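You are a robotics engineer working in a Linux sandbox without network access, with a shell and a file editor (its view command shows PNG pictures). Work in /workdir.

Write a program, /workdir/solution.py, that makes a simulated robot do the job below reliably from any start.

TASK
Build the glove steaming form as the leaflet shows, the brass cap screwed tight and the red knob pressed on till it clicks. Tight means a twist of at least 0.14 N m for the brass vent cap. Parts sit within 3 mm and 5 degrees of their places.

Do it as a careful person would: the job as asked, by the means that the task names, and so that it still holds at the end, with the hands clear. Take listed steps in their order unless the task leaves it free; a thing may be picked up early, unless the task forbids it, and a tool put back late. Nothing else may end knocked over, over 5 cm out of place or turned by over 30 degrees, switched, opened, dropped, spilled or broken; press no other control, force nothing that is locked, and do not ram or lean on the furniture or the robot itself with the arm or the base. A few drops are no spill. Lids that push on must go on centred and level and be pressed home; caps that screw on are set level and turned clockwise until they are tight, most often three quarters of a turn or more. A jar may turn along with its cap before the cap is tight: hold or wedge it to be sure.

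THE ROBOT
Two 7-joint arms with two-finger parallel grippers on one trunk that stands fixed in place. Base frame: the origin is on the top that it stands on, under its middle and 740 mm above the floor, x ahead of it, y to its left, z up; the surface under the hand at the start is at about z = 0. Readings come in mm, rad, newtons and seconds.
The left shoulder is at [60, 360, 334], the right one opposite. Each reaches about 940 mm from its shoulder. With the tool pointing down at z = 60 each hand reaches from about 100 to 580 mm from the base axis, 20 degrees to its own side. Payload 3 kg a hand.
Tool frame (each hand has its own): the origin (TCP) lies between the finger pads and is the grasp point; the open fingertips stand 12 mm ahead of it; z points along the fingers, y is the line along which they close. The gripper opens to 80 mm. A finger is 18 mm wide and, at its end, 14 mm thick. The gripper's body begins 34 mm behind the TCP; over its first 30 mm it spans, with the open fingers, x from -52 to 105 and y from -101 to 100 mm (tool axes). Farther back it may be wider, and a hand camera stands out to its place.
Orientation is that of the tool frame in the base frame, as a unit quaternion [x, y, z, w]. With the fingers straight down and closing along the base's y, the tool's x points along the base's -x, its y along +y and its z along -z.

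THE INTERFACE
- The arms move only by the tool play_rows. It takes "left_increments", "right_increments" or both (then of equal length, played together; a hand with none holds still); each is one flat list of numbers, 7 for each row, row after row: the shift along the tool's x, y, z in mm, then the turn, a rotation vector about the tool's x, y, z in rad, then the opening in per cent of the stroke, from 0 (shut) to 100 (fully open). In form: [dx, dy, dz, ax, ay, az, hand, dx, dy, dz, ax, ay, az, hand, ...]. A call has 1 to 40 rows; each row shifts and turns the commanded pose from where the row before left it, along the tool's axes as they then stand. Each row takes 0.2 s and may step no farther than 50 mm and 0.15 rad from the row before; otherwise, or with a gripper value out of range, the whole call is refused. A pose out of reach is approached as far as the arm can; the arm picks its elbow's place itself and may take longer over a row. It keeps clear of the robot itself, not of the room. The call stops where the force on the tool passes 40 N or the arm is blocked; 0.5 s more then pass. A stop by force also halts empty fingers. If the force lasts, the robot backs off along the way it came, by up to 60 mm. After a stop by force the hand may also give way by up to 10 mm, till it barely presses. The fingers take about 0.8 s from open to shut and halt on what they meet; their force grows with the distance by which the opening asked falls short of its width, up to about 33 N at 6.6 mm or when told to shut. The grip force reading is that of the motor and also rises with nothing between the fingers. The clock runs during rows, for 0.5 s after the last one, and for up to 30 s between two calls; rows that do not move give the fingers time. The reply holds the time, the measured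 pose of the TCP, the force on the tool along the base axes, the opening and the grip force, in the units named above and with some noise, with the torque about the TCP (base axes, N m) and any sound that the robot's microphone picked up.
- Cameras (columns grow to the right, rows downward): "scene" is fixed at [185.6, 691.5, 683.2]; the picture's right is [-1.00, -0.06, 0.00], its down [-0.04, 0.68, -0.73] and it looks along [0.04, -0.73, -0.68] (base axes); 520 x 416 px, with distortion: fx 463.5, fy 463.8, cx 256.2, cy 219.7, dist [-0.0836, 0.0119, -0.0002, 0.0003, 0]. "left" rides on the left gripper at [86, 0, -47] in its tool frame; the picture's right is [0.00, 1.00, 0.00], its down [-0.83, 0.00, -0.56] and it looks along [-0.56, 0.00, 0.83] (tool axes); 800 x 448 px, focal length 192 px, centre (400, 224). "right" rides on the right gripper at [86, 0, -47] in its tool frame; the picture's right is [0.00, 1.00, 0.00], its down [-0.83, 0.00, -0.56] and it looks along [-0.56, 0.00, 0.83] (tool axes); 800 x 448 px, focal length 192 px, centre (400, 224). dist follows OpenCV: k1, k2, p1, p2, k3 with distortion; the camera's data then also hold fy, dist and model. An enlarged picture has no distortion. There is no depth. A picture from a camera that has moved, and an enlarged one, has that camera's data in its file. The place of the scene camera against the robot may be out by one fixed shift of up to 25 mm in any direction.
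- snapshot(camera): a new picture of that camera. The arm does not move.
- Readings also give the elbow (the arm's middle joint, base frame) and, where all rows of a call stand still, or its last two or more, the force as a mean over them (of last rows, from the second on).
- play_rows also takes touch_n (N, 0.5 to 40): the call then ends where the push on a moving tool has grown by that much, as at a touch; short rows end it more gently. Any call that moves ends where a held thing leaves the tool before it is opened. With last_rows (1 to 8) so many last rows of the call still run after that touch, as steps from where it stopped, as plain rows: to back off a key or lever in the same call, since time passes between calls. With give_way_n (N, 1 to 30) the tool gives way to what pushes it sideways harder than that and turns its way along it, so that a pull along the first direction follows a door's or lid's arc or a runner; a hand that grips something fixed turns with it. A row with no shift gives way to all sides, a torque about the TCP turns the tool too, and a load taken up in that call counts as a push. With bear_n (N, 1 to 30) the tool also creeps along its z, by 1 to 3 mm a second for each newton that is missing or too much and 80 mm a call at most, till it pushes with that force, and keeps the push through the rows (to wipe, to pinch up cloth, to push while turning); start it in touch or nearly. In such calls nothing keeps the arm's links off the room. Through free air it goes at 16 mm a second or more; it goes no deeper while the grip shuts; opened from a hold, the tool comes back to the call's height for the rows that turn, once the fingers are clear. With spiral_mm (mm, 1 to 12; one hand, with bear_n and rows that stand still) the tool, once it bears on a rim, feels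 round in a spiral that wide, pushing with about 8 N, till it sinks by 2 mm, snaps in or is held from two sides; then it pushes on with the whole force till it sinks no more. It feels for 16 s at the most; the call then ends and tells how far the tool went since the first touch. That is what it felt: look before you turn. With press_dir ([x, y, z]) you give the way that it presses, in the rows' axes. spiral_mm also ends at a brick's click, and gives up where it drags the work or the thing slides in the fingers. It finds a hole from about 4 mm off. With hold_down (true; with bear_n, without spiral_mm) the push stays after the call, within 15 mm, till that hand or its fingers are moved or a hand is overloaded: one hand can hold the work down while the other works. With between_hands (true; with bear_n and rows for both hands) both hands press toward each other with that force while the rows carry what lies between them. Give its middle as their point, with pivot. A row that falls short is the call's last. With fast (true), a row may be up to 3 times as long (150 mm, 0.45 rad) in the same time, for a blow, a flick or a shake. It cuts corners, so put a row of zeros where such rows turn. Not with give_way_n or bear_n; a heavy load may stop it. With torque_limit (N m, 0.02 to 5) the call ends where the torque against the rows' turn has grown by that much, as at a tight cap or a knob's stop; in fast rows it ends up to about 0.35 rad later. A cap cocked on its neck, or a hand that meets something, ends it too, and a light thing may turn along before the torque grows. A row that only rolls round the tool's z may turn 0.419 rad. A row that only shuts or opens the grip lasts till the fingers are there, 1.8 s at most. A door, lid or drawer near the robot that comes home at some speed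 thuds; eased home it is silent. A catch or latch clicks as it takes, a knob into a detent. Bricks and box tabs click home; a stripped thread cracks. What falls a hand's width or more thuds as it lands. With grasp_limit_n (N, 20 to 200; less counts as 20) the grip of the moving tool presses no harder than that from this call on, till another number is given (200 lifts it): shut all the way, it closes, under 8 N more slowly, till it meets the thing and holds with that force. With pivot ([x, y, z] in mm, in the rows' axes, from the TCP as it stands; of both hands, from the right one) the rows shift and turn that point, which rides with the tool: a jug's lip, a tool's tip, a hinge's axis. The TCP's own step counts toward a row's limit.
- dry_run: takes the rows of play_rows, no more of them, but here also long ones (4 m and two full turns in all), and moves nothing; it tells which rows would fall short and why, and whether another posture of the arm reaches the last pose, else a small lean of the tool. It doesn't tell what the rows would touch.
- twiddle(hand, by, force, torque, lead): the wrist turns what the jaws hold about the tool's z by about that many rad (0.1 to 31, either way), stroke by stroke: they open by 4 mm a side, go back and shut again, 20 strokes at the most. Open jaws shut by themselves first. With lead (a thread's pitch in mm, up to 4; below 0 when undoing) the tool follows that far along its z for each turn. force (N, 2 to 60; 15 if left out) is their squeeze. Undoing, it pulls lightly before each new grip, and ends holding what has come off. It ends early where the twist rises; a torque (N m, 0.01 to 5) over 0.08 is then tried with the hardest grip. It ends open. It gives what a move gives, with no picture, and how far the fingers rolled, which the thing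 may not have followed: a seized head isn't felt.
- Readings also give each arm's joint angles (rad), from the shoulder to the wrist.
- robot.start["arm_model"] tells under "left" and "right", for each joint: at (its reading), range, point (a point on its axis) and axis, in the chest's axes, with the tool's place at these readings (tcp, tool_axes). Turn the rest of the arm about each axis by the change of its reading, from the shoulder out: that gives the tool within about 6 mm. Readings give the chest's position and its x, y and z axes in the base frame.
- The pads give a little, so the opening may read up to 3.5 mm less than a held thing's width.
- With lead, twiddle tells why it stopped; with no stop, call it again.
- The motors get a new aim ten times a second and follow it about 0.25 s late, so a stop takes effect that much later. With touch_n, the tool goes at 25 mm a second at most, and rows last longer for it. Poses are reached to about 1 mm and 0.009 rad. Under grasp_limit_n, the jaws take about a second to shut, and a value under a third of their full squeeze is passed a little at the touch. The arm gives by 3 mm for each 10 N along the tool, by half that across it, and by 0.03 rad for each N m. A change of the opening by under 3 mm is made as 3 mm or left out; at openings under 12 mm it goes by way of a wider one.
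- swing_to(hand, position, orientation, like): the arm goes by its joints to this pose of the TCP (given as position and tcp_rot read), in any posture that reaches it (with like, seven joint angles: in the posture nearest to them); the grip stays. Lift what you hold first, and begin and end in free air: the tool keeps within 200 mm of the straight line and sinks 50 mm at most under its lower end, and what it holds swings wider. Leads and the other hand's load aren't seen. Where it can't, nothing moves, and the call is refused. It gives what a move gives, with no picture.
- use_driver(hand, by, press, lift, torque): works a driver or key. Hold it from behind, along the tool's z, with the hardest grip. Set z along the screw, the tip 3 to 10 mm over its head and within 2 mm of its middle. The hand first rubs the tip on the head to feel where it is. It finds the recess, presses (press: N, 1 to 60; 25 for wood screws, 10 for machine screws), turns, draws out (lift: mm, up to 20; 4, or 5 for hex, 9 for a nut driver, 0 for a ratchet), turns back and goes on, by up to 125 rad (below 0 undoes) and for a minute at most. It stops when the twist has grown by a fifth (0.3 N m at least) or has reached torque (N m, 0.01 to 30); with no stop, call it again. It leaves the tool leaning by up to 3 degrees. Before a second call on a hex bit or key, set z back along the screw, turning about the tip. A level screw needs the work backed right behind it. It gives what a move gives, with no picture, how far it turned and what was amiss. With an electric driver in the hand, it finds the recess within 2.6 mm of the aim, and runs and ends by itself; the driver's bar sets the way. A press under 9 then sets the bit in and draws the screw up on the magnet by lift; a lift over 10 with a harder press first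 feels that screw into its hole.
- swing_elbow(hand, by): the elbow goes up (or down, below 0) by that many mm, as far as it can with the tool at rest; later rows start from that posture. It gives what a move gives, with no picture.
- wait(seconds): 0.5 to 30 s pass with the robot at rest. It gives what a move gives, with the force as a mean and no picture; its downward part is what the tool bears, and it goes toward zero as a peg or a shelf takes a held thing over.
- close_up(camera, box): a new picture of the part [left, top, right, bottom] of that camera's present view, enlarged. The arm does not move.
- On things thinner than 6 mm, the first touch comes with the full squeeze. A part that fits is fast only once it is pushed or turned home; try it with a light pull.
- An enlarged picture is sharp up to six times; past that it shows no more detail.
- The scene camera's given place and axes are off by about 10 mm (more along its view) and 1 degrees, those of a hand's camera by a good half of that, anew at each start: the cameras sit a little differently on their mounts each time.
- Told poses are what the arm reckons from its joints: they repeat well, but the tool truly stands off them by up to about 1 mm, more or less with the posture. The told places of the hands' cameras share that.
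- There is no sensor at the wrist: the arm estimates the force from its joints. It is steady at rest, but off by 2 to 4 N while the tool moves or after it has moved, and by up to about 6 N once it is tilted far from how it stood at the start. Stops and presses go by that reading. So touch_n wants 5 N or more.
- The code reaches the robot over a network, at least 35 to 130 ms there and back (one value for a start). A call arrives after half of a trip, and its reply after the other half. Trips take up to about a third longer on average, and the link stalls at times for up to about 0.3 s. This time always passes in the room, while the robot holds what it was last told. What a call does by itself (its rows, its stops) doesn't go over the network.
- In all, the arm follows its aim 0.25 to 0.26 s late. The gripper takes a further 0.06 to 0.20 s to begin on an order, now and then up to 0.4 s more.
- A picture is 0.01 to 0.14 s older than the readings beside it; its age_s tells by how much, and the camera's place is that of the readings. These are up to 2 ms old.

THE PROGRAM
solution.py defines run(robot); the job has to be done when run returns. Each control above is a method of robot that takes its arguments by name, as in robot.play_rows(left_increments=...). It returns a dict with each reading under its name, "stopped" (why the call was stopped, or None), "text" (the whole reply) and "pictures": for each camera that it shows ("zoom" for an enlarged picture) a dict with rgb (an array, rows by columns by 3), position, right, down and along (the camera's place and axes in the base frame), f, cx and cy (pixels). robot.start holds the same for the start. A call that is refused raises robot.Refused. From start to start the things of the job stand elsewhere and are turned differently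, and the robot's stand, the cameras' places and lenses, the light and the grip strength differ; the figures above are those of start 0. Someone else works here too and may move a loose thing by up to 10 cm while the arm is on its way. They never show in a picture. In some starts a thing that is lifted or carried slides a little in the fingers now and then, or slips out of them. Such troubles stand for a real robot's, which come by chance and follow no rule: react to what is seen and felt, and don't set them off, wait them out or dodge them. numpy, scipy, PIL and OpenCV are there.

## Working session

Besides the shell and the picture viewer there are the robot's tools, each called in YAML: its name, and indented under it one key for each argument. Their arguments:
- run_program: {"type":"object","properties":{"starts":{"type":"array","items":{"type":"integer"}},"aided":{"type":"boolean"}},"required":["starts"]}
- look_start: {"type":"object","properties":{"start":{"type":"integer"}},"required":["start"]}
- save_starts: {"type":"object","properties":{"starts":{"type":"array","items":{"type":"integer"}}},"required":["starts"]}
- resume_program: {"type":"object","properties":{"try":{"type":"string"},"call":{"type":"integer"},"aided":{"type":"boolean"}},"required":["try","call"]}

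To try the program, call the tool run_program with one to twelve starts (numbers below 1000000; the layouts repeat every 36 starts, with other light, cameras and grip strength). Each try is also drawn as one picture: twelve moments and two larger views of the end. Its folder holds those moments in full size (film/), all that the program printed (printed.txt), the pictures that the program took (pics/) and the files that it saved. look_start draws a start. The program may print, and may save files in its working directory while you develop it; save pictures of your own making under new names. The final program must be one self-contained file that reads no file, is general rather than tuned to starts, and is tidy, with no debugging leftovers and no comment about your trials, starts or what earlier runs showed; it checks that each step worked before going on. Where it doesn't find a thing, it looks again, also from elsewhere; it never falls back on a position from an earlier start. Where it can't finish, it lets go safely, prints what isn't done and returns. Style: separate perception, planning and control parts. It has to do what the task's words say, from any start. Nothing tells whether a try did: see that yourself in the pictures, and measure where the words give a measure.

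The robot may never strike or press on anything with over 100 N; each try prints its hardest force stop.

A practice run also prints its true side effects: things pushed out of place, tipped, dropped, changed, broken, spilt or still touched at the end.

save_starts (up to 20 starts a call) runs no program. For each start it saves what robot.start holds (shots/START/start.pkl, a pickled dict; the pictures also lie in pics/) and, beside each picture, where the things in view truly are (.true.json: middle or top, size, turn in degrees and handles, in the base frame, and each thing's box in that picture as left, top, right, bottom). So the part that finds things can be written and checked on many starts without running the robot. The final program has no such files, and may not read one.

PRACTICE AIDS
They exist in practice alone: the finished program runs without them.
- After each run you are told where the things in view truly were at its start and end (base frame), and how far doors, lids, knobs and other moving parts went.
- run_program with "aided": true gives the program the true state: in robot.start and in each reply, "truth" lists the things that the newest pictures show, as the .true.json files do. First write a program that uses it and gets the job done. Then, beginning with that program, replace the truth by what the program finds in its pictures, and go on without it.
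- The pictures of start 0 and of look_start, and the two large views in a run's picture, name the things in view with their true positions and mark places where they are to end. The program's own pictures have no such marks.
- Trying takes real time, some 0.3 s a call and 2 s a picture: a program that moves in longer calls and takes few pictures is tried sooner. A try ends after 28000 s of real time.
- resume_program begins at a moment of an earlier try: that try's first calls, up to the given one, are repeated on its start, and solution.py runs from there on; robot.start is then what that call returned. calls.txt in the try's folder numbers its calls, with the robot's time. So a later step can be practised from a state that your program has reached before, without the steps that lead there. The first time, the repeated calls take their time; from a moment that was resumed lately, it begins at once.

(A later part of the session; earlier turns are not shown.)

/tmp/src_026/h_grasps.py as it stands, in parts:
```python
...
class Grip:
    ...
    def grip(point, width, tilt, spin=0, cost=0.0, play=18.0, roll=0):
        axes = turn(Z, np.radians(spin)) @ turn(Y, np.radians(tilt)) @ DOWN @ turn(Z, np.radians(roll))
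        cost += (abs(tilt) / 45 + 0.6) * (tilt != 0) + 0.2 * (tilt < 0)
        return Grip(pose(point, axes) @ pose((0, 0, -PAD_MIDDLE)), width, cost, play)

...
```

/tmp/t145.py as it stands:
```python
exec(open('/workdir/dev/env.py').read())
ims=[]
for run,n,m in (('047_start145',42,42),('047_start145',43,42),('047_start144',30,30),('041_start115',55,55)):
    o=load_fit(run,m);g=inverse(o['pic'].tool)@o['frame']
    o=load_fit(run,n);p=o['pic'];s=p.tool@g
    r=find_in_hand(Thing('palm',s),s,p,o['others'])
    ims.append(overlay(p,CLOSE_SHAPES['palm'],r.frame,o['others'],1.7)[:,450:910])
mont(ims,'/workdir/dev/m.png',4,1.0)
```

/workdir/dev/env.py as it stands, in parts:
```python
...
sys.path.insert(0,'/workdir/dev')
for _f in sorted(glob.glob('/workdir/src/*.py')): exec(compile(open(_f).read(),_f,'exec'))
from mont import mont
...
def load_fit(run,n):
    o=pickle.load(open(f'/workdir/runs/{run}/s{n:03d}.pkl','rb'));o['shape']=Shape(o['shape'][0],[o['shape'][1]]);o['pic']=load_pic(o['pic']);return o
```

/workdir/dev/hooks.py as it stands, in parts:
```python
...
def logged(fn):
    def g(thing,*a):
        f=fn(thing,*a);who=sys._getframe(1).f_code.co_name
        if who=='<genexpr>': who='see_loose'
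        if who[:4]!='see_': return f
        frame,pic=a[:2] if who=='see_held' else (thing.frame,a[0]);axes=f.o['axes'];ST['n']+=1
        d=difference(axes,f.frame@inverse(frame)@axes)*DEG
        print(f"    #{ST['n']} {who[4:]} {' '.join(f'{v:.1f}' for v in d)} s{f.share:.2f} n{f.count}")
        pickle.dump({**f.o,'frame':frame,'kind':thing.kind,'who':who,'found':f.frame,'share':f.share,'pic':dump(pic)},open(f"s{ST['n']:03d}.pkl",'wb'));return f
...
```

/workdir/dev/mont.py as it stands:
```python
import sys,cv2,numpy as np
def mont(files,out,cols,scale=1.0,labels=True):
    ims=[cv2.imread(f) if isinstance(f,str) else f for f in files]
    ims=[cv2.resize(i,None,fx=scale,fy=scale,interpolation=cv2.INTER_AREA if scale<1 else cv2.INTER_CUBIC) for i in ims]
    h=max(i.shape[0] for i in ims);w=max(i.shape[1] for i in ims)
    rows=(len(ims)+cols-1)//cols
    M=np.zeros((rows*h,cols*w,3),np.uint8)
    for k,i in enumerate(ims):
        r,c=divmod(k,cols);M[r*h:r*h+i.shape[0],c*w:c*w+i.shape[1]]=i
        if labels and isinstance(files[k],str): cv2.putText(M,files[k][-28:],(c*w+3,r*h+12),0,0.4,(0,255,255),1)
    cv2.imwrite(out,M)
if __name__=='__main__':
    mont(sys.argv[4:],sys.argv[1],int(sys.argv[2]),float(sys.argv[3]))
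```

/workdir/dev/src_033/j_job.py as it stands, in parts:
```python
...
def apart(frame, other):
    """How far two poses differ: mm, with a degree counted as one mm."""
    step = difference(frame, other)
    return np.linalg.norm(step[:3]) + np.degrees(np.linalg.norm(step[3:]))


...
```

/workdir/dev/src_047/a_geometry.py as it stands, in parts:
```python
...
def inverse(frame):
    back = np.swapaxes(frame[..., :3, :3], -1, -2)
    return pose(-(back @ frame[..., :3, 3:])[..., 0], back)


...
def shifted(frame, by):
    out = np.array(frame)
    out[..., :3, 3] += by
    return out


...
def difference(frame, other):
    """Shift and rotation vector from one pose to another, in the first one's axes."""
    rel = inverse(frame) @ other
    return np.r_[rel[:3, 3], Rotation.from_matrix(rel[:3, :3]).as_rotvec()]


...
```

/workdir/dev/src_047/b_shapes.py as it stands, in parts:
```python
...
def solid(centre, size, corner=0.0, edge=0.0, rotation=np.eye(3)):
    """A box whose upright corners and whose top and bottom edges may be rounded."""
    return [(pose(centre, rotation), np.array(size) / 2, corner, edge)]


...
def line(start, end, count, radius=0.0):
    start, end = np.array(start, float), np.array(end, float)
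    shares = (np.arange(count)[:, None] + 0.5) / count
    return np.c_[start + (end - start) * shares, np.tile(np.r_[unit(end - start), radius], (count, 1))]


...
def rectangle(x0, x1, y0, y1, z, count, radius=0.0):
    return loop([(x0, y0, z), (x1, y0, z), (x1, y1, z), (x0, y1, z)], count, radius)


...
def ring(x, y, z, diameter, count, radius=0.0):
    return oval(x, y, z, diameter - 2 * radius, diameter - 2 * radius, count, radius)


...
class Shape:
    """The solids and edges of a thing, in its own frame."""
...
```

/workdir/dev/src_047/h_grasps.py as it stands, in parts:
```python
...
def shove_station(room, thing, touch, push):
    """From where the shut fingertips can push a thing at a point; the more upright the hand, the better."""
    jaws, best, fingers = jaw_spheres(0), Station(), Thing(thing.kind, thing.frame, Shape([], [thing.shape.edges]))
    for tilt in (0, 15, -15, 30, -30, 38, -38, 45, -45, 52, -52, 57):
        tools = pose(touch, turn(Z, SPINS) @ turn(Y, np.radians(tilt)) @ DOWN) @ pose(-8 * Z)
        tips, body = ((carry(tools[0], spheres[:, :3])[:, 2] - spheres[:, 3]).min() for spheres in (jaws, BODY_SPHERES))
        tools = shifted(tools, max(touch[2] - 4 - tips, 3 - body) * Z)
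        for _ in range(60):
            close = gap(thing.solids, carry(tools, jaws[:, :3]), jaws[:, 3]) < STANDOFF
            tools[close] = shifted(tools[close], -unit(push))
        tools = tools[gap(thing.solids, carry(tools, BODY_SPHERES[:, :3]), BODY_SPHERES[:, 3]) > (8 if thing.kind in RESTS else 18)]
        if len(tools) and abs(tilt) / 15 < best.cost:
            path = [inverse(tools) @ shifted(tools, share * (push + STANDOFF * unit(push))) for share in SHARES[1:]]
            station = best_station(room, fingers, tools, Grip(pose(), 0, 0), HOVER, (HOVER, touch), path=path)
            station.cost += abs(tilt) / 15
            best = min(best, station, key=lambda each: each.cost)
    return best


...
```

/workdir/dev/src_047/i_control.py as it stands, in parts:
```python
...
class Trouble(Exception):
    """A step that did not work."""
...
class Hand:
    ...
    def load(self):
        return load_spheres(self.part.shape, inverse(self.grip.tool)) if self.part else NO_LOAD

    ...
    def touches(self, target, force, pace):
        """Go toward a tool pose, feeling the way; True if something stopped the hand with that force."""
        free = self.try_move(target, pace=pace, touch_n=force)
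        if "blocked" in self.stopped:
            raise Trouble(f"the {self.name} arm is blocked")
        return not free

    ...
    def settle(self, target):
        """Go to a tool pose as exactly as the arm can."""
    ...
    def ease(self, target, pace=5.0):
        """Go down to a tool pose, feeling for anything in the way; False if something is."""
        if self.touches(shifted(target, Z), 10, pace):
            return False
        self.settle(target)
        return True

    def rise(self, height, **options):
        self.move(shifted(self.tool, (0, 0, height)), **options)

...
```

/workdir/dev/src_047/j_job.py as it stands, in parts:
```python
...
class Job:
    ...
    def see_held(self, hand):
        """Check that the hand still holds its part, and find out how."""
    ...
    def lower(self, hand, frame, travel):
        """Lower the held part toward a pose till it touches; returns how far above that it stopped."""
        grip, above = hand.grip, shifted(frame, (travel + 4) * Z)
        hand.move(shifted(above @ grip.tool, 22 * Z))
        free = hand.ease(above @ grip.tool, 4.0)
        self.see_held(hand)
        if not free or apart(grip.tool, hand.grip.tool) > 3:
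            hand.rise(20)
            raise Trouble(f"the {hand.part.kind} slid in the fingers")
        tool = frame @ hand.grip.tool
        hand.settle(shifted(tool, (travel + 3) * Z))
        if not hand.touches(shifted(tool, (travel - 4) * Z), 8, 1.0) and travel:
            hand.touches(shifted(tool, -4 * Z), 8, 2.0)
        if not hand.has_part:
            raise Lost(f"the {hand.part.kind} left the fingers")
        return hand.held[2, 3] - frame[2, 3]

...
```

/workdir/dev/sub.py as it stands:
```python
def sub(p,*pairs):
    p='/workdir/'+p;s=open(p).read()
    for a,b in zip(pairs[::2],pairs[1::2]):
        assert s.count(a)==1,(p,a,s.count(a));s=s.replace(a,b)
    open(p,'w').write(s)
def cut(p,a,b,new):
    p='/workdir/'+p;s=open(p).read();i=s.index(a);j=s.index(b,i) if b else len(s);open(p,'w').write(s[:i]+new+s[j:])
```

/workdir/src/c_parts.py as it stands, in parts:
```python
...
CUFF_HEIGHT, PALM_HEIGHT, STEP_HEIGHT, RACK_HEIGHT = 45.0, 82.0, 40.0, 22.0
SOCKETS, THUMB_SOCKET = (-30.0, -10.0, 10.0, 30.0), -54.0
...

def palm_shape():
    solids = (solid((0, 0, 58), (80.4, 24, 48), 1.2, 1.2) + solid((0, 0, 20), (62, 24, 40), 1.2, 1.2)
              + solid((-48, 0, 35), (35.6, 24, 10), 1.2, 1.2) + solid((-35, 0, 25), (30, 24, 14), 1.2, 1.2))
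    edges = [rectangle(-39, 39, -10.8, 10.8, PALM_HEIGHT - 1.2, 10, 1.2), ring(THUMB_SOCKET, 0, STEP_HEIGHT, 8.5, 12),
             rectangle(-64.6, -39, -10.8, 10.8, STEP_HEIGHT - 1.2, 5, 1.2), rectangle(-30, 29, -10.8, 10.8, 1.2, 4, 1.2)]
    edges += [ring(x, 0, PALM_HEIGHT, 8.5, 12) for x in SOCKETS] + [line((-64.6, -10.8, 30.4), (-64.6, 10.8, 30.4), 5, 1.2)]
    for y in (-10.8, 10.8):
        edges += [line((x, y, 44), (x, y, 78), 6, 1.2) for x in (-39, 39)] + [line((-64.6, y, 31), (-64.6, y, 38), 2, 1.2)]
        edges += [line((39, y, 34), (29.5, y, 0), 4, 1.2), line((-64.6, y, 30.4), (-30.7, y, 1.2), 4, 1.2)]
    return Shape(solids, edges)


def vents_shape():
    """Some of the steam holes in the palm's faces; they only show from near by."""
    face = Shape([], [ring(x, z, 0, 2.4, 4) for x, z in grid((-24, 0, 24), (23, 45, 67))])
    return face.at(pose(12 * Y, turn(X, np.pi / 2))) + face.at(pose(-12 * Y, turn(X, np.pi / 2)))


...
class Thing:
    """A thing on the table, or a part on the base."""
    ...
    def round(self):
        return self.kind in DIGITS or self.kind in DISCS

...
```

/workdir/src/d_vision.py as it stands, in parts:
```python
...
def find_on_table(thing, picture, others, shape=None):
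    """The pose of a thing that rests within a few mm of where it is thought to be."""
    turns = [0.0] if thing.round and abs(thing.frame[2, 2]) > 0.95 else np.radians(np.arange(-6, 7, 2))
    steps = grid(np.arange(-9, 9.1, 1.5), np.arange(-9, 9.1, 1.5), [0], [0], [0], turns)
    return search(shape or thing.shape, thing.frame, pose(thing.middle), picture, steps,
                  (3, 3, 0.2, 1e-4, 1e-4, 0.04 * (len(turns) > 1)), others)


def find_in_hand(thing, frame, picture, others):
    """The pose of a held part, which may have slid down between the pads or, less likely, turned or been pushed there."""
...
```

```bash
cd /workdir; export OMP_NUM_THREADS=1 OPENBLAS_NUM_THREADS=1; python - <<'E'
import sys;sys.path.insert(0,'dev')
from sub import *
cut('src/c_parts.py','def palm_shape','def vents_shape','''def palm_shape():
    solids = (solid((0, 0, 57.85), (81.2, 23.6, 47.7), 1.2, 1.2) + solid((0, 0, 20), (62, 23.6, 40), 1.2, 1.2)
              + solid((-48, 0, 34.3), (35.6, 23.6, 11.4), 1.2, 1.2) + solid((-35, 0, 25), (30, 23.6, 14), 1.2, 1.2))
    edges = [rectangle(-39.4, 39.4, -10.6, 10.6, 80.5, 10, 1.2), ring(THUMB_SOCKET, 0, STEP_HEIGHT, 8.5, 12),
             rectangle(-64.6, -39.4, -10.6, 10.6, STEP_HEIGHT - 1.2, 5, 1.2), rectangle(-30, 29, -10.6, 10.6, 1.2, 4, 1.2),
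             line((-64.6, -10.6, 29.6), (-64.6, 10.6, 29.6), 5, 1.2)]
    edges += [ring(x, 0, 81.7, 8.5, 12) for x in SOCKETS]
    for y in (-10.6, 10.6):
        edges += [line((x, y, 44), (x, y, 78), 6, 1.2) for x in (-39.4, 39.4)] + [line((-64.6, y, 31), (-64.6, y, 38), 2, 1.2)]
        edges += [line((39.4, y, 38), (29.5, y, 0), 4, 1.2), line((-64.6, y, 29.6), (-30.7, y, 1.2), 4, 1.2)]
    return Shape(solids, edges)


''')
# ghost shove
sub('src/h_grasps.py',"""        tools = shifted(tools, max(touch[2] - 4 - tips, 3 - body) * Z)
""","""        if tips - body > touch[2] - 1:              # the hand's body would keep the fingertips too high
            continue
        tools = shifted(tools, max(touch[2] - 4 - tips, 3 - body) * Z)
""")
sub('src/j_job.py',"""        free = hand.ease(above @ grip.tool, 4.0)
        self.see_held(hand)
        if not free or apart(grip.tool, hand.grip.tool) > 3:
            hand.rise(20)
            raise Trouble(f"the {hand.part.kind} slid in the fingers")
        tool = frame @ hand.grip.tool
        hand.settle(shifted(tool, (travel + 3) * Z))
        if not hand.touches(shifted(tool, (travel - 4) * Z), 8, 1.0) and travel:
            hand.touches(shifted(tool, -4 * Z), 8, 2.0)
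""","""        free = hand.ease(above @ grip.tool, 4.0)
        self.see_held(hand)
        if apart(grip.tool, hand.grip.tool) > 3 or travel and not free:
            hand.tries += not free
            hand.rise(20)
            raise Trouble(f"the {hand.part.kind} does not sit in the fingers as it did")
        tool = frame @ hand.grip.tool
        if free:
            hand.settle(shifted(tool, (travel + 3) * Z))
            if not hand.touches(shifted(tool, (travel - 4) * Z), 8, 1.0) and travel:
                hand.touches(shifted(tool, -4 * Z), 8, 2.0)
""")
E
python /tmp/t145.py; (V=-v python dev/t_inhand2.py 0/2 palm > /tmp/a0.txt &  V=-v python dev/t_inhand2.py 1/2 palm > /tmp/a1.txt; wait); cat /tmp/a0.txt /tmp/a1.txt | grep -v start145 | sort | cut -c1-110| head -30; cat dev/whyshove.py; cat dev/sim.py
```

```text
033_start41 56 palm 4 [ 1.1 -0.8  0.7] e2.2 s0.88 was 0.83 [ 0. -0. -1.]
033_start58 44 palm 0 [-0.2  1.2  0.8] e2.1 s0.87 was 0.89 [ 0.3 -0.  -1. ]
033_start58 44 palm 4 [-0.2  1.2  0.8] e2.0 s0.87 was 0.89 [ 0.3 -0.  -1. ]
033_start62 70 palm 4 [ 0.8 -1.1  0.7] e2.3 s0.85 was 0.77 [ 0. -0. -1.]
033_start70 68 palm 11 [ 0.5 -0.6 11.2] e7.4 s0.68 was 0.65 [-0.3 -0.  -1. ]
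033_start70 68 palm 21 [ 0.5 -0.6 11.2] e7.4 s0.68 was 0.65 [-0.3 -0.  -1. ]
041_start109 42 palm 4 [-2.   0.   1.6] e3.3 s0.80 was 0.71 [-0.5  0.  -0.9]
041_start115 55 palm 11 [-1.  -2.7  1. ] e4.9 s0.79 was 0.86 [ 0.5  0.  -0.9]
041_start115 55 palm 21 [-1.  -2.7  1. ] e4.9 s0.79 was 0.86 [ 0.5  0.  -0.9]
041_start115 58 palm 11 [0.1 2.7 3.8] e4.5 s0.72 was 0.82 [ 0.5  0.  -0.9]
041_start115 58 palm 21 [0.1 2.7 3.8] e4.5 s0.70 was 0.82 [ 0.5  0.  -0.9]
045_start116 11 palm 4 [0.2 1.8 1.5] e3.1 s0.55 was 0.55 [-0.6 -0.  -0.8]
047_start148 26 palm 0 [-0.1 -1.2  0.7] e2.1 s0.85 was 0.78 [-0.  0. -1.]
047_start148 26 palm 11 [-0.1 -1.3  0.7] e2.1 s0.86 was 0.78 [-0.  0. -1.]
047_start148 26 palm 21 [-0.1 -1.3  0.7] e2.1 s0.86 was 0.78 [-0.  0. -1.]
047_start148 26 palm 4 [-0.1 -1.3  0.7] e2.2 s0.86 was 0.78 [-0.  0. -1.]
cpu 42.335720841
cpu 45.205923569
palm 0: 0.27 4: 0.34 11: 0.36 21: 0.36 n 44 share 0.83
palm 0: 0.34 4: 0.32 11: 0.32 21: 0.32 n 44 share 0.85
import sys;SEEDS=sys.argv[1:];sys.argv=['x','lib']
exec(open('/workdir/dev/simdrop.py').read());sys.argv=['x'];exec(open('/workdir/dev/why.py').read().split('\n',1)[1])
for seed in SEEDS:
    if ':' in seed: n,k=map(int,seed.split(':'));job,part,_=state(n,k);thing=job.world.base
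    else: job,n,k,part,tag=setup(int(seed));thing=part
    P=job.planner;w=job.world;riders=w.riders(thing);home=thing.frame;edges=thing.shape.edges;others=w.solids(thing,*riders)+POLE+ARM_FEET
    c=P.carrier(thing,*riders);c.thing=Thing(thing.kind,home,w.laden(thing,riders));print(seed)
    for touch,push,frames in shoves(c.thing):
        frame=frames[-1]
        g=(distance(others,carry(between(home,frame,np.linspace(0,1,7)),edges[:,:3])+2*Z,80)-edges[:,6]).min(1)
        if g.min()<min(g[0]-1.5,6): continue
        s=c.shove(touch,push);w.move(thing,frame);h=P.carrier(part).hardship(P.goal(*STEPS[k][1:]));w.move(thing,home)
        print('  ',touch.round(),push[:2].round(),'gap',g[[0,-1]].round(),'may',P.may_go(thing,frame),f'shove {s.cost:.1f} hard {h:.1f}')
# offline kinematic run of Job: python dev/sim.py [-m SEED] [-v] layouts...
exec(open('/workdir/dev/env.py').read());exec(open('/workdir/dev/truth.py').read())
from lay import things
from collections import Counter
import io,contextlib,traceback
def layout(s):
    for f in sorted(glob.glob(f'/workdir/runs/*/survey1.pkl'))[::-1]:
        if int(f.split('/')[-2].split('start')[1])%36==s:
            T=pickle.load(open(f,'rb'))['truth']
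            if T and len(from_truth(T)[0])==12: return from_truth(T)
    T,C=from_truth(things(s));have=Counter(t.kind for t in T)
    if not have['rack']:
        F=[t.frame for t in T if t.kind in('medium finger','long finger')];T.append(Thing('rack',pose(np.mean([f[:3,3] for f in F],0)*(1,1,0),F[0][:3,:3])))
    for k in('cap','knob','short finger'):
        if not have[k]: T.append(Thing(k,pose((500,-60,0))))
    return T,C
class Stuck(Exception): pass
class Refused(Exception): pass
class Fake:
    Refused=Refused
    def __init__(s,n):
        s.start=pickle.load(open(f'/workdir/shots/{n}/start.pkl','rb'));s.r={k:v for k,v in s.start.items() if k!='pictures'};s.arm={h:Kinematics(s.start,h) for h in HANDS};s.short=[]
        for h in HANDS: s.set(h,np.array(s.r[h+'_joint angles']))
    def set(s,h,q):
        T=s.arm[h].forward(q);s.r.update({h+'_position':T[:3,3],h+'_tcp_rot':Rotation.from_matrix(T[:3,:3]).as_quat(),h+'_joint angles':q});return dict(s.r)
    def go(s,k):
        h=[h for h in HANDS if h+'_increments' in k][0];rows=np.reshape(k[h+'_increments'],(-1,7));a=s.arm[h];q=np.array(s.r[h+'_joint angles']);T=a.forward(q);ok=True
        for r in rows:
            if np.any(r[:6]):
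                T=T@nudge(r[:6]);p=a.follow(q[None],T[None],3)[0]
                if np.isnan(p).any(): p=a.follow(q[None],T[None],14)[0]
                if np.isnan(p).any() or a.slack(p)<0: ok=False
                if not np.isnan(p).any(): q=p
        return h,q,ok,rows[-1,6]
    def play_rows(s,**k):
        h,q,ok,w=s.go(k);s.r[h+'_grip_width']=w*.8 if w else s.r[h+'_grip_width']
        if not ok: s.short.append(sys._getframe(5).f_code.co_name)
        return s.set(h,q)
    def dry_run(s,**k): return dict(text='every row is in reach' if s.go(k)[2] else 'no')
    def swing_to(s,hand,like,**k): return s.set(hand,np.array(like))
    def wait(s,**k): return dict(s.r)
Hand.calibrate=lambda s:True;Hand.overview=lambda s:None;Hand.twiddle=lambda s,a:False
tl=lambda g:f'{np.degrees(np.arctan2(np.hypot(*g.tool[2,:2])*np.sign(g.tool[2,0]),-g.tool[2,2])):.0f}'+'*'*(g.start is not g.tool)
_plan=Planner.plan
def plan(s,part,*a):
    r=_plan(s,part,*a)
    if not r.hand: raise Stuck(f'no plan for {part.kind} {part.rest} {part.middle.round()}')
    if r.cost>6 or not r.goal.final or VERB: print(f"{r.thing.kind[:3]}{'' if r.goal.final else '>'}{r.hand[0]}{tl(r.grip)}:{r.cost:.0f}")
    ST['w']=r.grip.width;return r
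Planner.plan=plan;ST={}
_shut=Hand.shut
def shut(s,*a): _shut(s);s.width=s.robot.r[s.name+'_grip_width']=ST['w']
Hand.shut=shut;Hand.has_part=True
class Sim(Job):
    move=None
    def survey(s,look=True):
        for hand in (s.active,s.other(s.active))*look:
            for x,y in VIEWS[s.surveys%2][hand.name]: s.travel(hand,s.planner.viewpoint(hand.name,x,y))
        if not s.surveys:
            T,C=s.truth;w=s.world;w.base=[t for t in T if t.kind=='base'][0];w.loose=[t for t in T if t is not w.base]
            w.clutter=FAR_SIDE+[b for f,h,_,_ in C for b in solid((f[0,3]+20,f[1,3],22.5),(2*(np.abs(f[:3,:3])@h)[0]+50,2*(np.abs(f[:3,:3])@h)[1]+8,45),15)]
            w.spots=grid(np.arange(200,480,20),np.arange(-440,341,20),[15])
        s.surveys+=1;s.lost=False
    def see(s,hand,thing):
        if s.move and s.move(s,thing): raise Lost('moved')
    def see_form(s,*a): pass
    def see_held(s,*a): pass
    def see_seated(s,*a): return np.inf if FEEL else 0
    def lower(s,hand,frame,travel):
        hand.settle(shifted(frame@hand.grip.tool,(0,0,travel+4)));hand.move(frame@hand.grip.tool);return 0
    def slide(s,h,t,way):
        a=t.middle;super().slide(h,t,way);B=s.world.base
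        if t.kind in RESTS and t.gap([])>3 and distance(B.solids[:1],t.middle[None]*(1,1,0)+12*Z)[0]>0:
            t.frame=come_down(t);d=unit(t.middle*(1,1,0)-a*(1,1,0))
            while distance(B.solids[:1],carry(t.frame,t.shape.edges[:,:3])).min()<1.5: t.frame=shifted(t.frame,2*d)
    def bears_twist(s,h): return True
    def press(s,part,seat,f=()):
        hand,st=s.hover(part,seat,press_station);hand.move(st.tool);hand.rise(55);return 0
FEEL='FEEL' in os.environ
def mover(seed):
    R=np.random.default_rng(seed);kind=STEPS[R.integers(9)][0];st={}
    def f(job,thing):
        if st or thing.kind!=kind or thing.frame[2,3]>1 and thing.upright or thing.kind not in RESTS: return
        st[0]=1;S=job.world.solids(thing)+POLE+ARM_FEET;old=thing.frame
        for _ in range(200):
            d=R.uniform(40,100)*turn(Z,R.uniform(0,7))@X;m=thing.middle*(1,1,0);F=pose(m+d,turn(Z,R.uniform(-.5,.5)))@pose(-m)@old
            if distance(S,carry(F,thing.shape.edges[:,:3]),50).min()>22 and 60<F[0,3]<560: thing.frame=F;print(f'moved {kind} to {F[:2,3].round()}');return True
    return f
def simulate(n,seed=None,prep=None):
    rob=Fake(n);job=Sim(rob);job.truth=layout(n);job.move=seed is not None and mover(seed*100+n);out=io.StringIO();t=time.time()
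    if prep: prep(job)
    with contextlib.redirect_stdout(out):
        try: job.build();res='ok'
        except (Trouble,Stuck) as e: res=f'FAIL {STEPS[job.done][0]}: {e}'
        job.finish()
    L=[l.replace('Trying again: ','!')[:44] for l in out.getvalue().split('\n') if l];L=[l for k,l in enumerate(L) if not k or l!=L[k-1]]
    print(n,res,f'{time.time()-t:.0f}s',' '.join(L)[:260],set(rob.short) or '',flush=True);return job
VERB='-v' in sys.argv
if __name__=='__main__':
    A=[a for a in sys.argv[1:] if a!='-v'];seed=None
    if A[0]=='-m': seed=int(A[1]);A=A[2:]
    for n in map(int,A): simulate(n,seed)
```

View /workdir/dev/m.png

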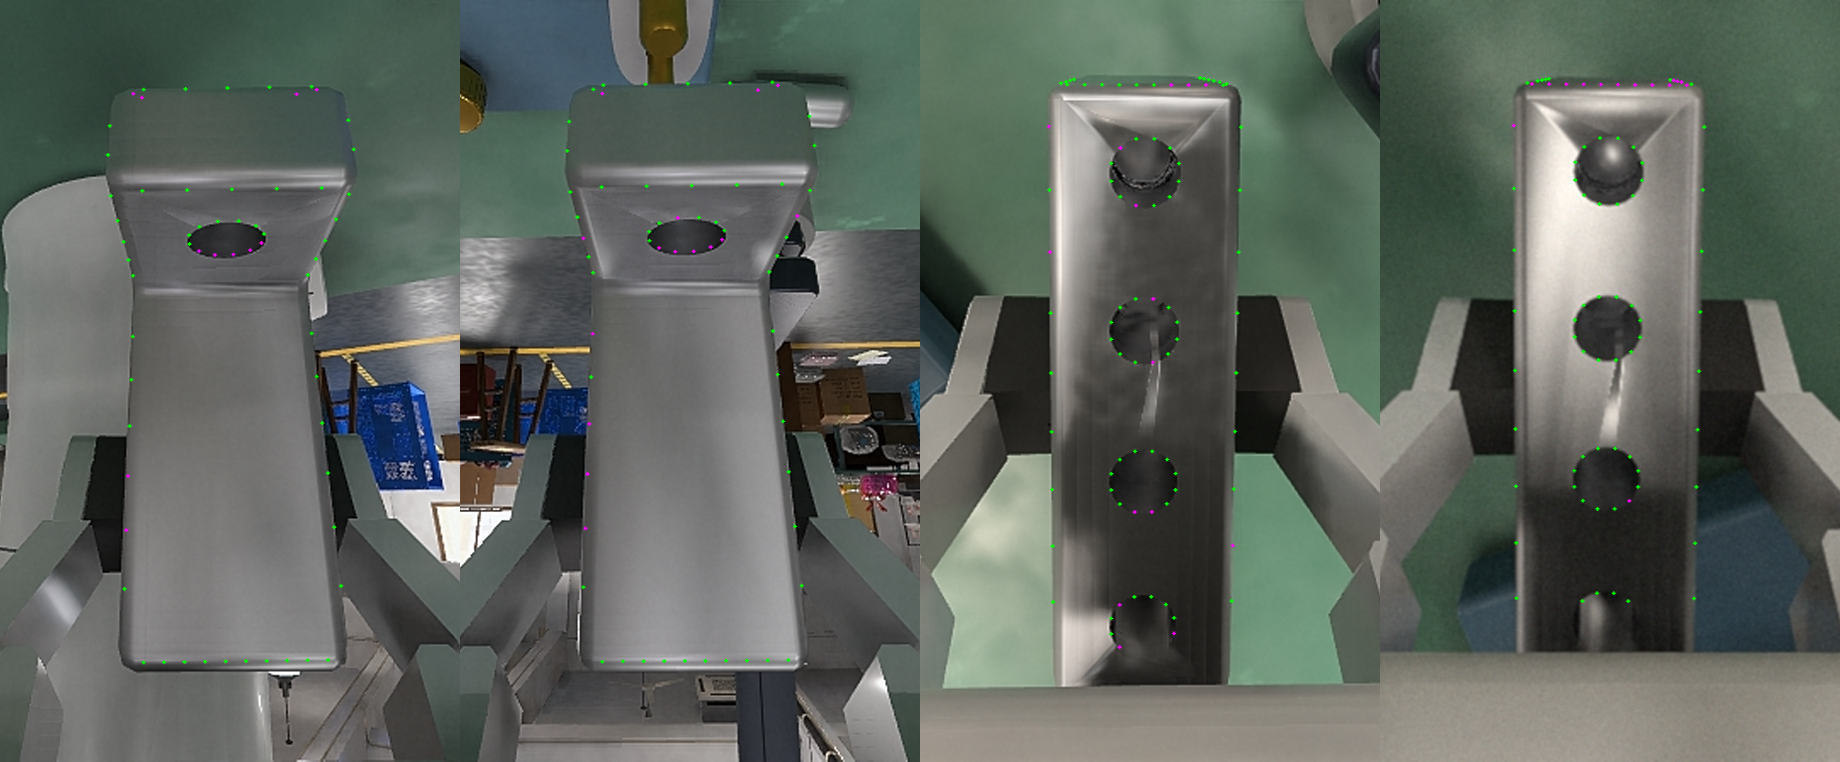

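```bash
cd /workdir; export OMP_NUM_THREADS=1 OPENBLAS_NUM_THREADS=1; cat > dev/t_palm2.py <<'E'
import sys;SRC=sys.argv[1]
exec(open('/workdir/dev/env.py').read().replace('/workdir/src/','/workdir/'+SRC+'/'))
out=[]
for run in sorted(os.listdir('/workdir/runs')):
    if run[:3] not in ('033','041','042','047'): continue
    L=[(int(f[-7:-4]),pickle.load(open(f,'rb'))) for f in sorted(glob.glob(f'/workdir/runs/{run}/s[0-9]*.pkl'))]
    for (n,a),(m,b) in zip(L,L[1:]):
        if a['kind']==b['kind']=='palm' and a['who'] in('see','see_loose','best') and b['who']=='see_held' and a['found'][2,2]>.99:
            a,b=load_fit(run,n),load_fit(run,m)
            t=find_on_table(Thing('palm',a['frame'],CLOSE_SHAPES['palm']),a['pic'],a['others'])
            s=b['frame']@inverse(a['found'])@t.frame
            h=find_in_hand(Thing('palm',s),s,b['pic'],b['others'])
            h=find_in_hand(Thing('palm',h.frame),h.frame,b['pic'],b['others'])
            d=difference(s,h.frame);out.append(d);up=b['pic'].tool[2,0];xs=(inverse(s)@b['pic'].frame)[0,3]
            if len(sys.argv)>2: print(run,f'up{up:.1f} eye x{xs:.0f}',(d*[1,1,1,57.3,57.3,57.3]).round(1),f'{t.share:.2f} {h.share:.2f}')
out=np.array(out)*[1,1,1,57.3,57.3,57.3];print(SRC,len(out),'mean',out.mean(0),'rms',np.sqrt((out**2).mean(0)))
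E
(python dev/t_palm2.py dev/src_047 > /tmp/a0.txt & python dev/t_palm2.py src v > /tmp/a1.txt; wait); cat /tmp/a0.txt /tmp/a1.txt
```

```text
dev/src_047 25 mean [-0.15  0.06  0.04  0.02 -0.    0.01] rms [0.55 0.35 0.25 0.16 0.27 0.2 ]
033_start38 up0.0 eye x-90 [-0.2  0.2  0.3 -0.   0.2 -0.3] 0.93 0.94
033_start41 up0.0 eye x92 [ 0.9 -0.  -0.1  0.  -0.3 -0.2] 0.86 0.84
033_start58 up0.3 eye x61 [ 0.6  0.7  0.8  0.5 -0.4  0.3] 0.79 0.87
033_start58 up0.0 eye x78 [-0.2  0.   0.4  0.2  0.1 -0.1] 0.89 0.85
033_start59 up0.0 eye x-89 [-0.5  0.1  0.7  0.   0.3  0.2] 0.72 0.89
033_start61 up0.0 eye x83 [ 0.3 -0.   0.4 -0.  -0.1  0.1] 0.80 0.91
033_start62 up0.0 eye x88 [ 1.   0.1  0.9  0.2 -0.1 -0.2] 0.87 0.85
033_start63 up-0.3 eye x-102 [-0.1  0.4 -0.1  0.1 -0.2 -0.1] 0.83 0.84
033_start64 up0.0 eye x76 [-0.1 -0.3  0.5 -0.   0.  -0.3] 0.83 0.87
033_start65 up-0.0 eye x82 [ 0.2  0.6  0.1  0.3 -0.   0. ] 0.89 0.83
033_start68 up0.0 eye x83 [ 1.1  0.2  1.1  0.  -0.3  0.1] 0.77 0.89
033_start69 up0.5 eye x-54 [ 0.  -0.   0.6  0.  -0.   0. ] 0.94 0.91
033_start70 up-0.3 eye x94 [0.8 0.1 0.4 0.1 0.  0.1] 0.68 0.65
042_start53 up-0.0 eye x-101 [-0.6 -0.7  0.4 -0.1  0.1 -0. ] 0.89 0.87
042_start55 up0.0 eye x89 [ 0.1  0.7  0.2 -0.2  0.1 -0.2] 0.84 0.90
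047_start144 up0.5 eye x43 [ 0.8  0.8  0.6  0.  -0.5 -0.2] 0.86 0.80
047_start145 up-0.5 eye x-105 [ 0.5  0.1  0.7 -0.  -0.6  0.1] 0.93 0.92
047_start145 up0.3 eye x75 [ 1.  -0.3  0.5 -0.  -0.4 -0.4] 0.86 0.93
047_start146 up-0.0 eye x-81 [ 0.2 -0.3  0.2 -0.1 -0.1  0.2] 0.90 0.90
047_start147 up-0.0 eye x-84 [-0.6 -0.2  0.3  0.2  0.2  0. ] 0.81 0.81
047_start148 up-0.0 eye x-91 [-1.1 -0.4  0.4  0.2  0.1  0.3] 0.72 0.85
047_start149 up-0.0 eye x77 [-0.   0.7  0.4  0.2 -0.2  0.1] 0.89 0.81
047_start150 up0.0 eye x82 [ 0.3 -0.7  0.5 -0.1 -0.1 -0.1] 0.86 0.75
047_start151 up0.5 eye x44 [ 1.  -0.1  0.7 -0.1 -0.5  0.3] 0.76 0.79
047_start159 up0.0 eye x75 [ 0.4  0.3  0.4 -0.  -0.1  0.2] 0.83 0.91
src 25 mean [ 0.23  0.08  0.44  0.05 -0.11  0.01] rms [0.62 0.41 0.52 0.16 0.26 0.19]
```

```bash
cd /workdir; export OMP_NUM_THREADS=1 OPENBLAS_NUM_THREADS=1; python - <<'E'
import sys;sys.path.insert(0,'dev')
from sub import *
cut('src/c_parts.py','def palm_shape','def vents_shape','''def palm_shape():
    solids = (solid((0, 0, 58), (81, 23.8, 48), 1.2, 1.2) + solid((0, 0, 20), (62, 23.8, 40), 1.2, 1.2)
              + solid((-48, 0, 34.3), (35.6, 23.8, 11.4), 1.2, 1.2) + solid((-35, 0, 25), (30, 23.8, 14), 1.2, 1.2))
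    edges = [rectangle(-39.3, 39.3, -10.7, 10.7, PALM_HEIGHT - 1.2, 10, 1.2), ring(THUMB_SOCKET, 0, STEP_HEIGHT, 8.5, 12),
             rectangle(-64.6, -39.3, -10.7, 10.7, STEP_HEIGHT - 1.2, 5, 1.2), rectangle(-30, 29, -10.7, 10.7, 1.2, 4, 1.2),
             line((-64.6, -10.7, 29.6), (-64.6, 10.7, 29.6), 5, 1.2)]
    edges += [ring(x, 0, PALM_HEIGHT, 8.5, 12) for x in SOCKETS]
    for y in (-10.7, 10.7):
        edges += [line((x, y, 44), (x, y, 78), 6, 1.2) for x in (-39.3, 39.3)] + [line((-64.6, y, 31), (-64.6, y, 38), 2, 1.2)]
        edges += [line((39.3, y, 37), (29.5, y, 0), 4, 1.2), line((-64.6, y, 29.6), (-30.7, y, 1.2), 4, 1.2)]
    return Shape(solids, edges)


''')
E
(python dev/t_palm2.py src v > /tmp/a1.txt & python dev/whyshove.py 17:3 > /tmp/a0.txt; wait); tail -1 /tmp/a1.txt; awk '{a+=$(NF-1);b+=$NF}END{print a/(NR-1),b/(NR-1)}' <(head -25 /tmp/a1.txt); cat /tmp/a0.txt
```

```text
src 25 mean [ 0.08  0.09  0.16  0.05 -0.09  0.01] rms [0.46 0.39 0.31 0.16 0.27 0.17]
0.8875 0.872917
17:3
   [ 216. -213.    8.] [-38.  14.] gap [7. 7.] may True shove inf hard inf
   [ 216. -213.    8.] [-49.  18.] gap [7. 7.] may False shove inf hard inf
   [ 194. -276.    8.] [-38.  14.] gap [ 7. 19.] may True shove inf hard 7.4
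   [ 194. -276.    8.] [-49.  18.] gap [ 7. 15.] may True shove inf hard 7.9
   [  38. -149.    8.] [ 38. -14.] gap [7. 7.] may True shove inf hard inf
   [  38. -149.    8.] [ 49. -18.] gap [7. 7.] may False shove inf hard 4.0
   [  14. -210.    8.] [ 38. -14.] gap [ 7. 13.] may True shove inf hard 3.7
   [  14. -210.    8.] [ 49. -18.] gap [ 7. 11.] may True shove inf hard 3.6
   [ 101. -251.    8.] [14. 38.] gap [ 7. 34.] may True shove inf hard inf
   [ 101. -251.    8.] [18. 49.] gap [ 7. 32.] may False shove inf hard 5.5
   [ 163. -274.    8.] [14. 38.] gap [ 7. 25.] may True shove inf hard inf
   [ 163. -274.    8.] [18. 49.] gap [ 7. 19.] may True shove inf hard 3.7
   [  39. -229.    8.] [14. 38.] gap [ 7. 39.] may True shove inf hard inf
   [  39. -229.    8.] [18. 49.] gap [ 7. 36.] may True shove inf hard inf
   [ 181. -281.    8.] [14. 38.] gap [ 7. 28.] may True shove inf hard inf
   [ 181. -281.    8.] [18. 49.] gap [ 7. 23.] may True shove inf hard 3.9
   [  21. -222.    8.] [14. 38.] gap [ 7. 35.] may True shove inf hard inf
   [  21. -222.    8.] [18. 49.] gap [ 7. 37.] may True shove inf hard inf
```

```bash
cd /workdir; export OMP_NUM_THREADS=1 OPENBLAS_NUM_THREADS=1; cat src/g_room.py; cat dev/why.py | head -20; cat dev/top.py | head -20
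```

```text
# =============================================================================
# Planning: clearance and ways for one arm
# =============================================================================

# The table, its far rim and the camera pole; and how far the robot keeps its hands from the feet of its arms.
FIXTURES = solid((0, 0, -500), (4000, 4000, 1000)) + solid((1200, 0, 250), (1000, 4000, 500)) + POLE
ARM_KEEP_OUT = [part for y in (-355, 355) for part in rod(61, y, 0, 390, 198)]

# Spheres (x, y, z, radius) that cover the gripper's body and camera, in the tool's frame.
BODY_SPHERES = np.array(
    [(x, y, -41, 7) for x in (-13, 13) for y in np.linspace(-94, 94, 15)]
    + [(0, y, -56, 22) for y in np.linspace(-80, 80, 9)] + [(0, y, -80, 31) for y in np.linspace(-70, 70, 7)]
    + [(x, y, -93, 12) for x in (-14, 14) for y in (-89, 89)]
    + [(x, y, z, 8) for x in (-44, -32) for y in (-8, 8) for z in (-53, -73)]
    + [(91.7, y, -65.3, 17) for y in (-4, 4)] + [(70, 0, -78, 14), (52, 0, -86, 14), (35, 0, -94, 14)]
    + [(0, 0, -128, 45)] + [(-k, side * k, -130, 26) for k in (30, 50) for side in (-1, 1)], float)
JAW_SPHERES = np.array([(x, y, z, 4.5) for x in (-4.3, 4.3) for y in (4.5, 10) for z in (-1.5, 7.5)]
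                       + [(x * side, y, z, r) for side in (-1, 1) for x, y, z, r in
                          ((4.5, 14.5, -10, 5.5), (5, 19.5, -18.5, 5.5), (4, 19.5, -28, 7))])
NO_LOAD = np.zeros((0, 4))
FAR = 40.0          # a clearance beyond which more does not count


def jaw_spheres(opening):
    spheres = JAW_SPHERES + (0, opening / 2, 0, 0)
    return np.vstack([spheres, spheres * (1, -1, 1, 1)])


def load_spheres(shape, frame):
    """Spheres that outline a part held at a pose in the tool's frame."""
    edges = shape.edges[::max(1, len(shape.edges) // 30)]
    return np.c_[carry(frame, edges[:, :3]), edges[:, 6] + 1]


def arm_solids(arm, joints):
    """An arm with its gripper, as something for the other arm to keep well clear of."""
    links = arm.links(joints)
    tool = links[6] @ arm.tool
    solids = [part for centre, radius in zip(arm.spheres(links), ARM_SPHERES[:, 4] + 25)
              for part in solid(centre, [2 * radius] * 3, radius, radius)]
    return solids + placed(tool, solid((0, 0, -70), (110, 204, 160), 20) + solid((70, 0, -75), (80, 30, 56)))


def gap(solids, centres, radii):
    if not len(radii):
        return np.full(centres.shape[:-2], FAR)
    return np.minimum((distance(solids, centres, FAR + radii.max()) - radii).min(-1), FAR)


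def sphere_gap(centres, radii, others, other_radii):
    lengths = np.linalg.norm(centres[..., :, None, :] - others[..., None, :, :], axis=-1)
    return (lengths - radii[:, None] - other_radii).min((-1, -2))


def crowding(clearance, wanted):
    """A cost that rises as a clearance shrinks, and is infinite once it is gone."""
    with np.errstate(invalid="ignore"):
        return np.where(clearance > 0, np.clip(1 - clearance / wanted, 0, 1) ** 2, np.inf)


class Room:
    """The free space of one arm among the given solids."""

    def __init__(self, arm, solids):
        self.arm, self.solids = arm, FIXTURES + solids

    def jaw_gap(self, tools, opening, load=NO_LOAD, more=()):
        spheres = np.vstack([jaw_spheres(opening), load])
        return gap(self.solids + ARM_FEET + list(more), carry(tools, spheres[:, :3]), spheres[:, 3])

    def body_gap(self, tools, more=()):
        centres = carry(tools, BODY_SPHERES[:, :3])
        return gap(self.solids + ARM_FEET + ARM_KEEP_OUT + list(more), centres, BODY_SPHERES[:, 3])

    def arm_gap(self, joints):
        """Clearance of the arm's links from the room, and of its far end and forearm from its own upper arm."""
        links = self.arm.links(joints)
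        centres, radii = self.arm.spheres(links), ARM_SPHERES[:, 4]
        outer = np.r_[4:len(radii)]
        room = np.minimum(gap(self.solids, centres[..., outer, :], radii[outer]),
                          gap(ARM_FEET, centres[..., 15:, :], radii[15:]))
        large = BODY_SPHERES[BODY_SPHERES[:, 3] > 15]
        far = np.concatenate([centres[..., -6:, :], carry(links[..., 6, :, :] @ self.arm.tool, large[:, :3])], -2)
        own = sphere_gap(far, np.r_[radii[-6:], large[:, 3]], centres[..., :9, :], radii[:9])
        folded = sphere_gap(centres[..., 18:24, :], radii[18:24] + 13, centres[..., :4, :], radii[:4])
        return np.minimum(room, np.minimum(own, folded))

    def blindness(self, eyes, point):
        """A cost for camera places that are too close to something, or from which a point is hidden."""
        rays = point + (eyes[:, None] - point) * np.linspace(0.1, 1, 16)[:, None]
        gaps = distance(self.solids, rays, FAR)
        return 2.0 * (gaps.min(1) < 1) + 6 * np.clip(1 - gaps[:, -1] / FAR, 0, 1) ** 2

    def doubt(self, tools):
        """A cost for tool poses like those that the robot has refused."""
        cost = np.zeros(len(tools))
        for tool in self.arm.refused:
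            off = np.linalg.norm(tools[:, :3, 3] - tool[:3, 3], axis=1) / 90 + np.linalg.norm(tools[:, :3, :3] - tool[:3, :3], axis=(1, 2))
            cost += 16 * np.clip(1.2 - off, 0, 1)
        return cost

    def strain(self, joints):
        """A cost for postures near a joint's end, stretched out or twisted."""
        slack = np.minimum(joints - self.arm.limits[:, 0], self.arm.limits[:, 1] - joints)
        cost = (3 * crowding(slack - 0.08, 0.45).sum(-1) + 3 * crowding(joints[..., 3] - 0.6, 0.4)
                + np.clip(joints[..., 0] - 1.0, 0, 0.2) * 3 + 0.15 * (np.abs(joints[..., 2]) + np.abs(joints[..., 4])))
        return np.nan_to_num(cost, nan=np.inf, posinf=np.inf)

    def reach(self, tools, moves=(), near=None):
        """For each tool pose the cost of its best posture and that posture, such that the arm can
        go on from there through the moves (each a stack of tool poses, one for each of the first)."""
        joints = self.arm.postures(tools)
        cost = self.strain(joints)
        if near is not None:
            cost += 0.04 * np.nan_to_num(np.abs(joints - near).sum(-1))
        count = max(5, 60 // len(tools)) if len(moves) > 2 else 5       # few postures lead through a long way
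        cost[cost > np.sort(cost, 1)[:, [count + 24]]] = np.inf
        able = np.isfinite(cost)
        cost[able] += 2 * crowding(self.arm_gap(joints[able]) - 8, 30)
        order = np.argsort(cost, 1)[:, :count]
        joints, cost = np.take_along_axis(joints, order[..., None], 1), np.take_along_axis(cost, order, 1)
        rows, columns = np.nonzero(np.isfinite(cost))
        moved, worst = joints[rows, columns], np.zeros(len(rows))
        for targets in moves if len(rows) else ():
            before, moved = moved, self.arm.follow(moved, targets[rows])
            lost = ~(np.abs(moved - before).max(1) < 1.2)
            moved[lost] = before[lost]
            worst = np.maximum(worst, self.strain(moved) + 2 * crowding(self.arm_gap(moved) - 8, 30))
            worst[lost] = np.inf
        cost[rows, columns] = np.maximum(cost[rows, columns], worst) + 0.1 * cost[rows, columns]
        best = cost.argmin(1)
        return cost.min(1), joints[np.arange(len(tools)), best]

    def swing_gap(self, joints, opening, load):
        tools = self.arm.forward(joints)
        return np.minimum(np.minimum(self.jaw_gap(tools, opening, load), self.body_gap(tools)), self.arm_gap(joints))

    def route(self, start, goal, opening, load=NO_LOAD):
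        """Postures that lead from one posture to another, as clear of everything as can be; None if there are none."""
        for clearance, rounds in ((22.0, 16), (13.0, 30), (7.0, 60)):
            way = Router(self, np.array([start, goal]), opening, load, clearance).way(rounds)
            if way:
                return [stop for first, last in zip(way, way[1:]) for stop in self._split(first, last)]
        return None

    def _split(self, first, last):
        """A swing, halved until each piece keeps near its straight line."""
        shares = np.linspace(0, 1, 9)[:, None]
        places = self.arm.forward(first + shares * (last - first))[:, :3, 3]
        bow = np.linalg.norm(places - places[0] - shares * (places[-1] - places[0]), axis=1).max()
        if bow < 110 and places[:, 2].min() > places[[0, -1], 2].min() - 25:
            return [last]
        return self._split(first, (first + last) / 2) + self._split((first + last) / 2, last)


class Router:
    """Searches for swings between two postures that keep a clearance; near the ends they need only not get closer."""

    SWAY = np.array([310, 310, 220, 250, 125, 140, 60])     # about how far each joint moves the arm, for each rad

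    def __init__(self, room, ends, opening, load, clearance):
        self.arm, self.ends, self.clearance = room.arm, ends, clearance
        self.gaps = lambda joints: room.swing_gap(joints, opening, load)
        self.end_gaps = self.gaps(ends)

    def lengths(self, firsts, lasts):
        return np.linalg.norm((firsts[:, None] - lasts) * self.SWAY, axis=2)

    def free(self, joints):
        eased = self.end_gaps - 1.5 + (self.clearance / 80) ** 2 * np.abs(joints[:, None] - self.ends) @ self.SWAY
        return self.gaps(joints) > np.minimum(eased.min(1), self.clearance)

    def advance(self, firsts, lasts):
        """For each swing, the share of it that is free."""
        counts = (np.abs(lasts - firsts) @ self.SWAY / (0.8 * self.clearance)).astype(int) + 2
        free = self.free(np.vstack([np.linspace(first, last, count + 1)[1:] for first, last, count in zip(firsts, lasts, counts)]))
        return np.array([np.cumprod(part).mean() for part in np.split(free, np.cumsum(counts)[:-1])])

    def way(self, rounds):
        """Straight across or over raised stops if that will do, or else by exploring."""
        tools = self.arm.forward(self.ends)
        raised = [self.arm.follow(self.ends, shifted(tools, rise * Z), 10) for rise in (50, 110, 190, 280)]
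        stops = np.vstack(raised + [(first + last) / 2 for first, last in raised])
        stops = stops[self.arm.slack(stops) > 0.05]
        stops = np.vstack([self.ends, stops[self.free(stops)]])
        way = self.shortest(stops)
        chain = [] if way else self.explore(rounds)
        if chain:
            halves = np.add(chain[:-1], chain[1:]) / 2
            way = self.shortest(np.vstack([stops, chain[1:-1], halves])) or chain
        return way

    def shortest(self, stops):
        """The shortest free way from the first stop to the second; a swing is checked only once a way needs it."""
        lengths, checked = self.lengths(stops, stops) + 90, set()
        for _ in range(80):
            before, way = dijkstra(lengths, indices=1, return_predecessors=True)[1], [0]
            while before[way[-1]] >= 0:
                way.append(before[way[-1]])
            if way[-1] != 1:
                break
            new = np.array([pair for pair in zip(way, way[1:]) if pair not in checked], int).reshape(-1, 2)
            checked.update(map(tuple, new))
            blocked = new[self.advance(*stops[new.T]) < 1] if len(new) else new
            if not len(blocked):
                return list(stops[way])
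            lengths[blocked[:, 0], blocked[:, 1]] = lengths[blocked[:, 1], blocked[:, 0]] = np.inf
        return None

    def explore(self, rounds):
        """Grow a tree of free swings from each end till the two meet; returns the stops along them."""
        random, trees = np.random.default_rng(0), [[[end]] for end in self.ends]
        for _ in range(rounds):
            side = int(len(trees[1]) < len(trees[0]))
            tips = np.array([branch[-1] for branch in trees[side]])
            aims = tips[random.integers(len(tips), size=40)] + random.normal(0, 1, (40, 7)) * random.choice((30, 70, 150), (40, 1)) / self.SWAY
            grown = self.grow(trees[side], np.clip(aims, *(self.arm.limits + (0.08, -0.08)).T))
            grown = [branch for branch, _ in grown if branch][:6]
            met = self.grow(trees[1 - side], np.array([branch[-1] for branch in grown])) if grown else []
            for branch, (other, arrived) in zip(grown, met):
                if arrived:
                    return (branch + other[-2::-1])[::1 - 2 * side]
        return None

    def grow(self, tree, aims):
        """Extend the nearest branch toward each aim; returns each new branch and whether it arrived."""
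        tips = np.array([branch[-1] for branch in tree])
        lengths = self.lengths(aims, tips)
        nearest = lengths.argmin(1)
        shares = self.advance(tips[nearest], aims)
        shares = np.where(shares < 1, 0.7 * shares, 1.0)
        branches = [tree[index] + [tips[index] + share * (aim - tips[index])] if share * length > 15 or share == 1 else None
                    for index, share, aim, length in zip(nearest, shares, aims, lengths.min(1))]
        tree += [branch for branch in branches if branch]
        return list(zip(branches, shares == 1))
__name__='x';exec(open('/workdir/dev/sim.py').read())
def state(n,step):
    rob=Fake(n);job=Sim(rob);T,C=job.truth=layout(n);job.survey(False);w=job.world
    for k,seat,_ in STEPS[:step]:
        p=[t for t in w.loose if t.kind==k][0];w.loose.remove(p);p.frame=w.base.frame@pose(seat);w.mounted.append(p)
    job.done=step;k,seat,tr=STEPS[step];return job,[t for t in w.loose if t.kind==k][0],Goal(w.base.frame@pose(seat),tr,True)
def why(n,step):
    job,p,goal=state(n,step);R=job.planner.carrier(p).rooms
    best=lambda L:' '.join(f'{h[0]}{tl(g)}:{c:.1f}' for c,h,g in sorted(L,key=lambda x:x[0])[:7] if c<99)
    print(n,p.kind,p.middle.round(),'seat',goal.frame[:3,3].round())
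    print('  pick',best([(g.cost+pick_station(R[h],p,g).cost,h,g) for h in R for g in GRIPS[p.kind,p.rest]]))
    for up in {'upright',p.rest}: print('  place',up,best([(g.cost+place_station(R[h],p,g,goal).cost,h,g) for h in R for g in GRIPS[p.kind,up]]))
if len(sys.argv)>1:
    for a in sys.argv[1:]: why(*map(int,a.split(':')))
__name__='x';exec(open('/workdir/dev/sim.py').read())
def top(T,C,title,k=.55,extra=()):
    im=np.full((int(720*k),int(1100*k),3),255,np.uint8);P=lambda p:np.stack([(480-p[...,1])*k,(680-p[...,0])*k],-1).astype(np.int32)
    col={'base':(255,0,0),'cuff':(0,128,0),'palm':(128,0,128),'knob':(0,0,255),'cap':(0,160,220),'thumb':(160,160,0),'short finger':(0,0,0)}
    for y in(355,-355): cv2.circle(im,P(np.array([61,y])).tolist(),int(99*k),(170,170,170));cv2.circle(im,P(np.array([61,y])).tolist(),int(78*k),(120,120,120))
    for c,S in [((150,150,150),C+POLE[:3])]+[(col.get(t.kind,(110,110,110)),t.solids) for t in T]:
        for f,h,_,_ in S: cv2.polylines(im,[cv2.convexHull(P(carry(f,grid(*zip(-h,h)))))],True,c)
    for p in extra: cv2.circle(im,P(np.array(p)).tolist(),2,(0,0,255),-1)
    cv2.putText(im,title,(3,16),0,.6,(0,0,0));cv2.rectangle(im,(0,0),im.shape[1::-1],(0,0,0),2);return im
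if len(sys.argv)>1: mont([top(*layout(int(n)),n,.45) for n in sys.argv[1:]],'dev/m.png',3)
```

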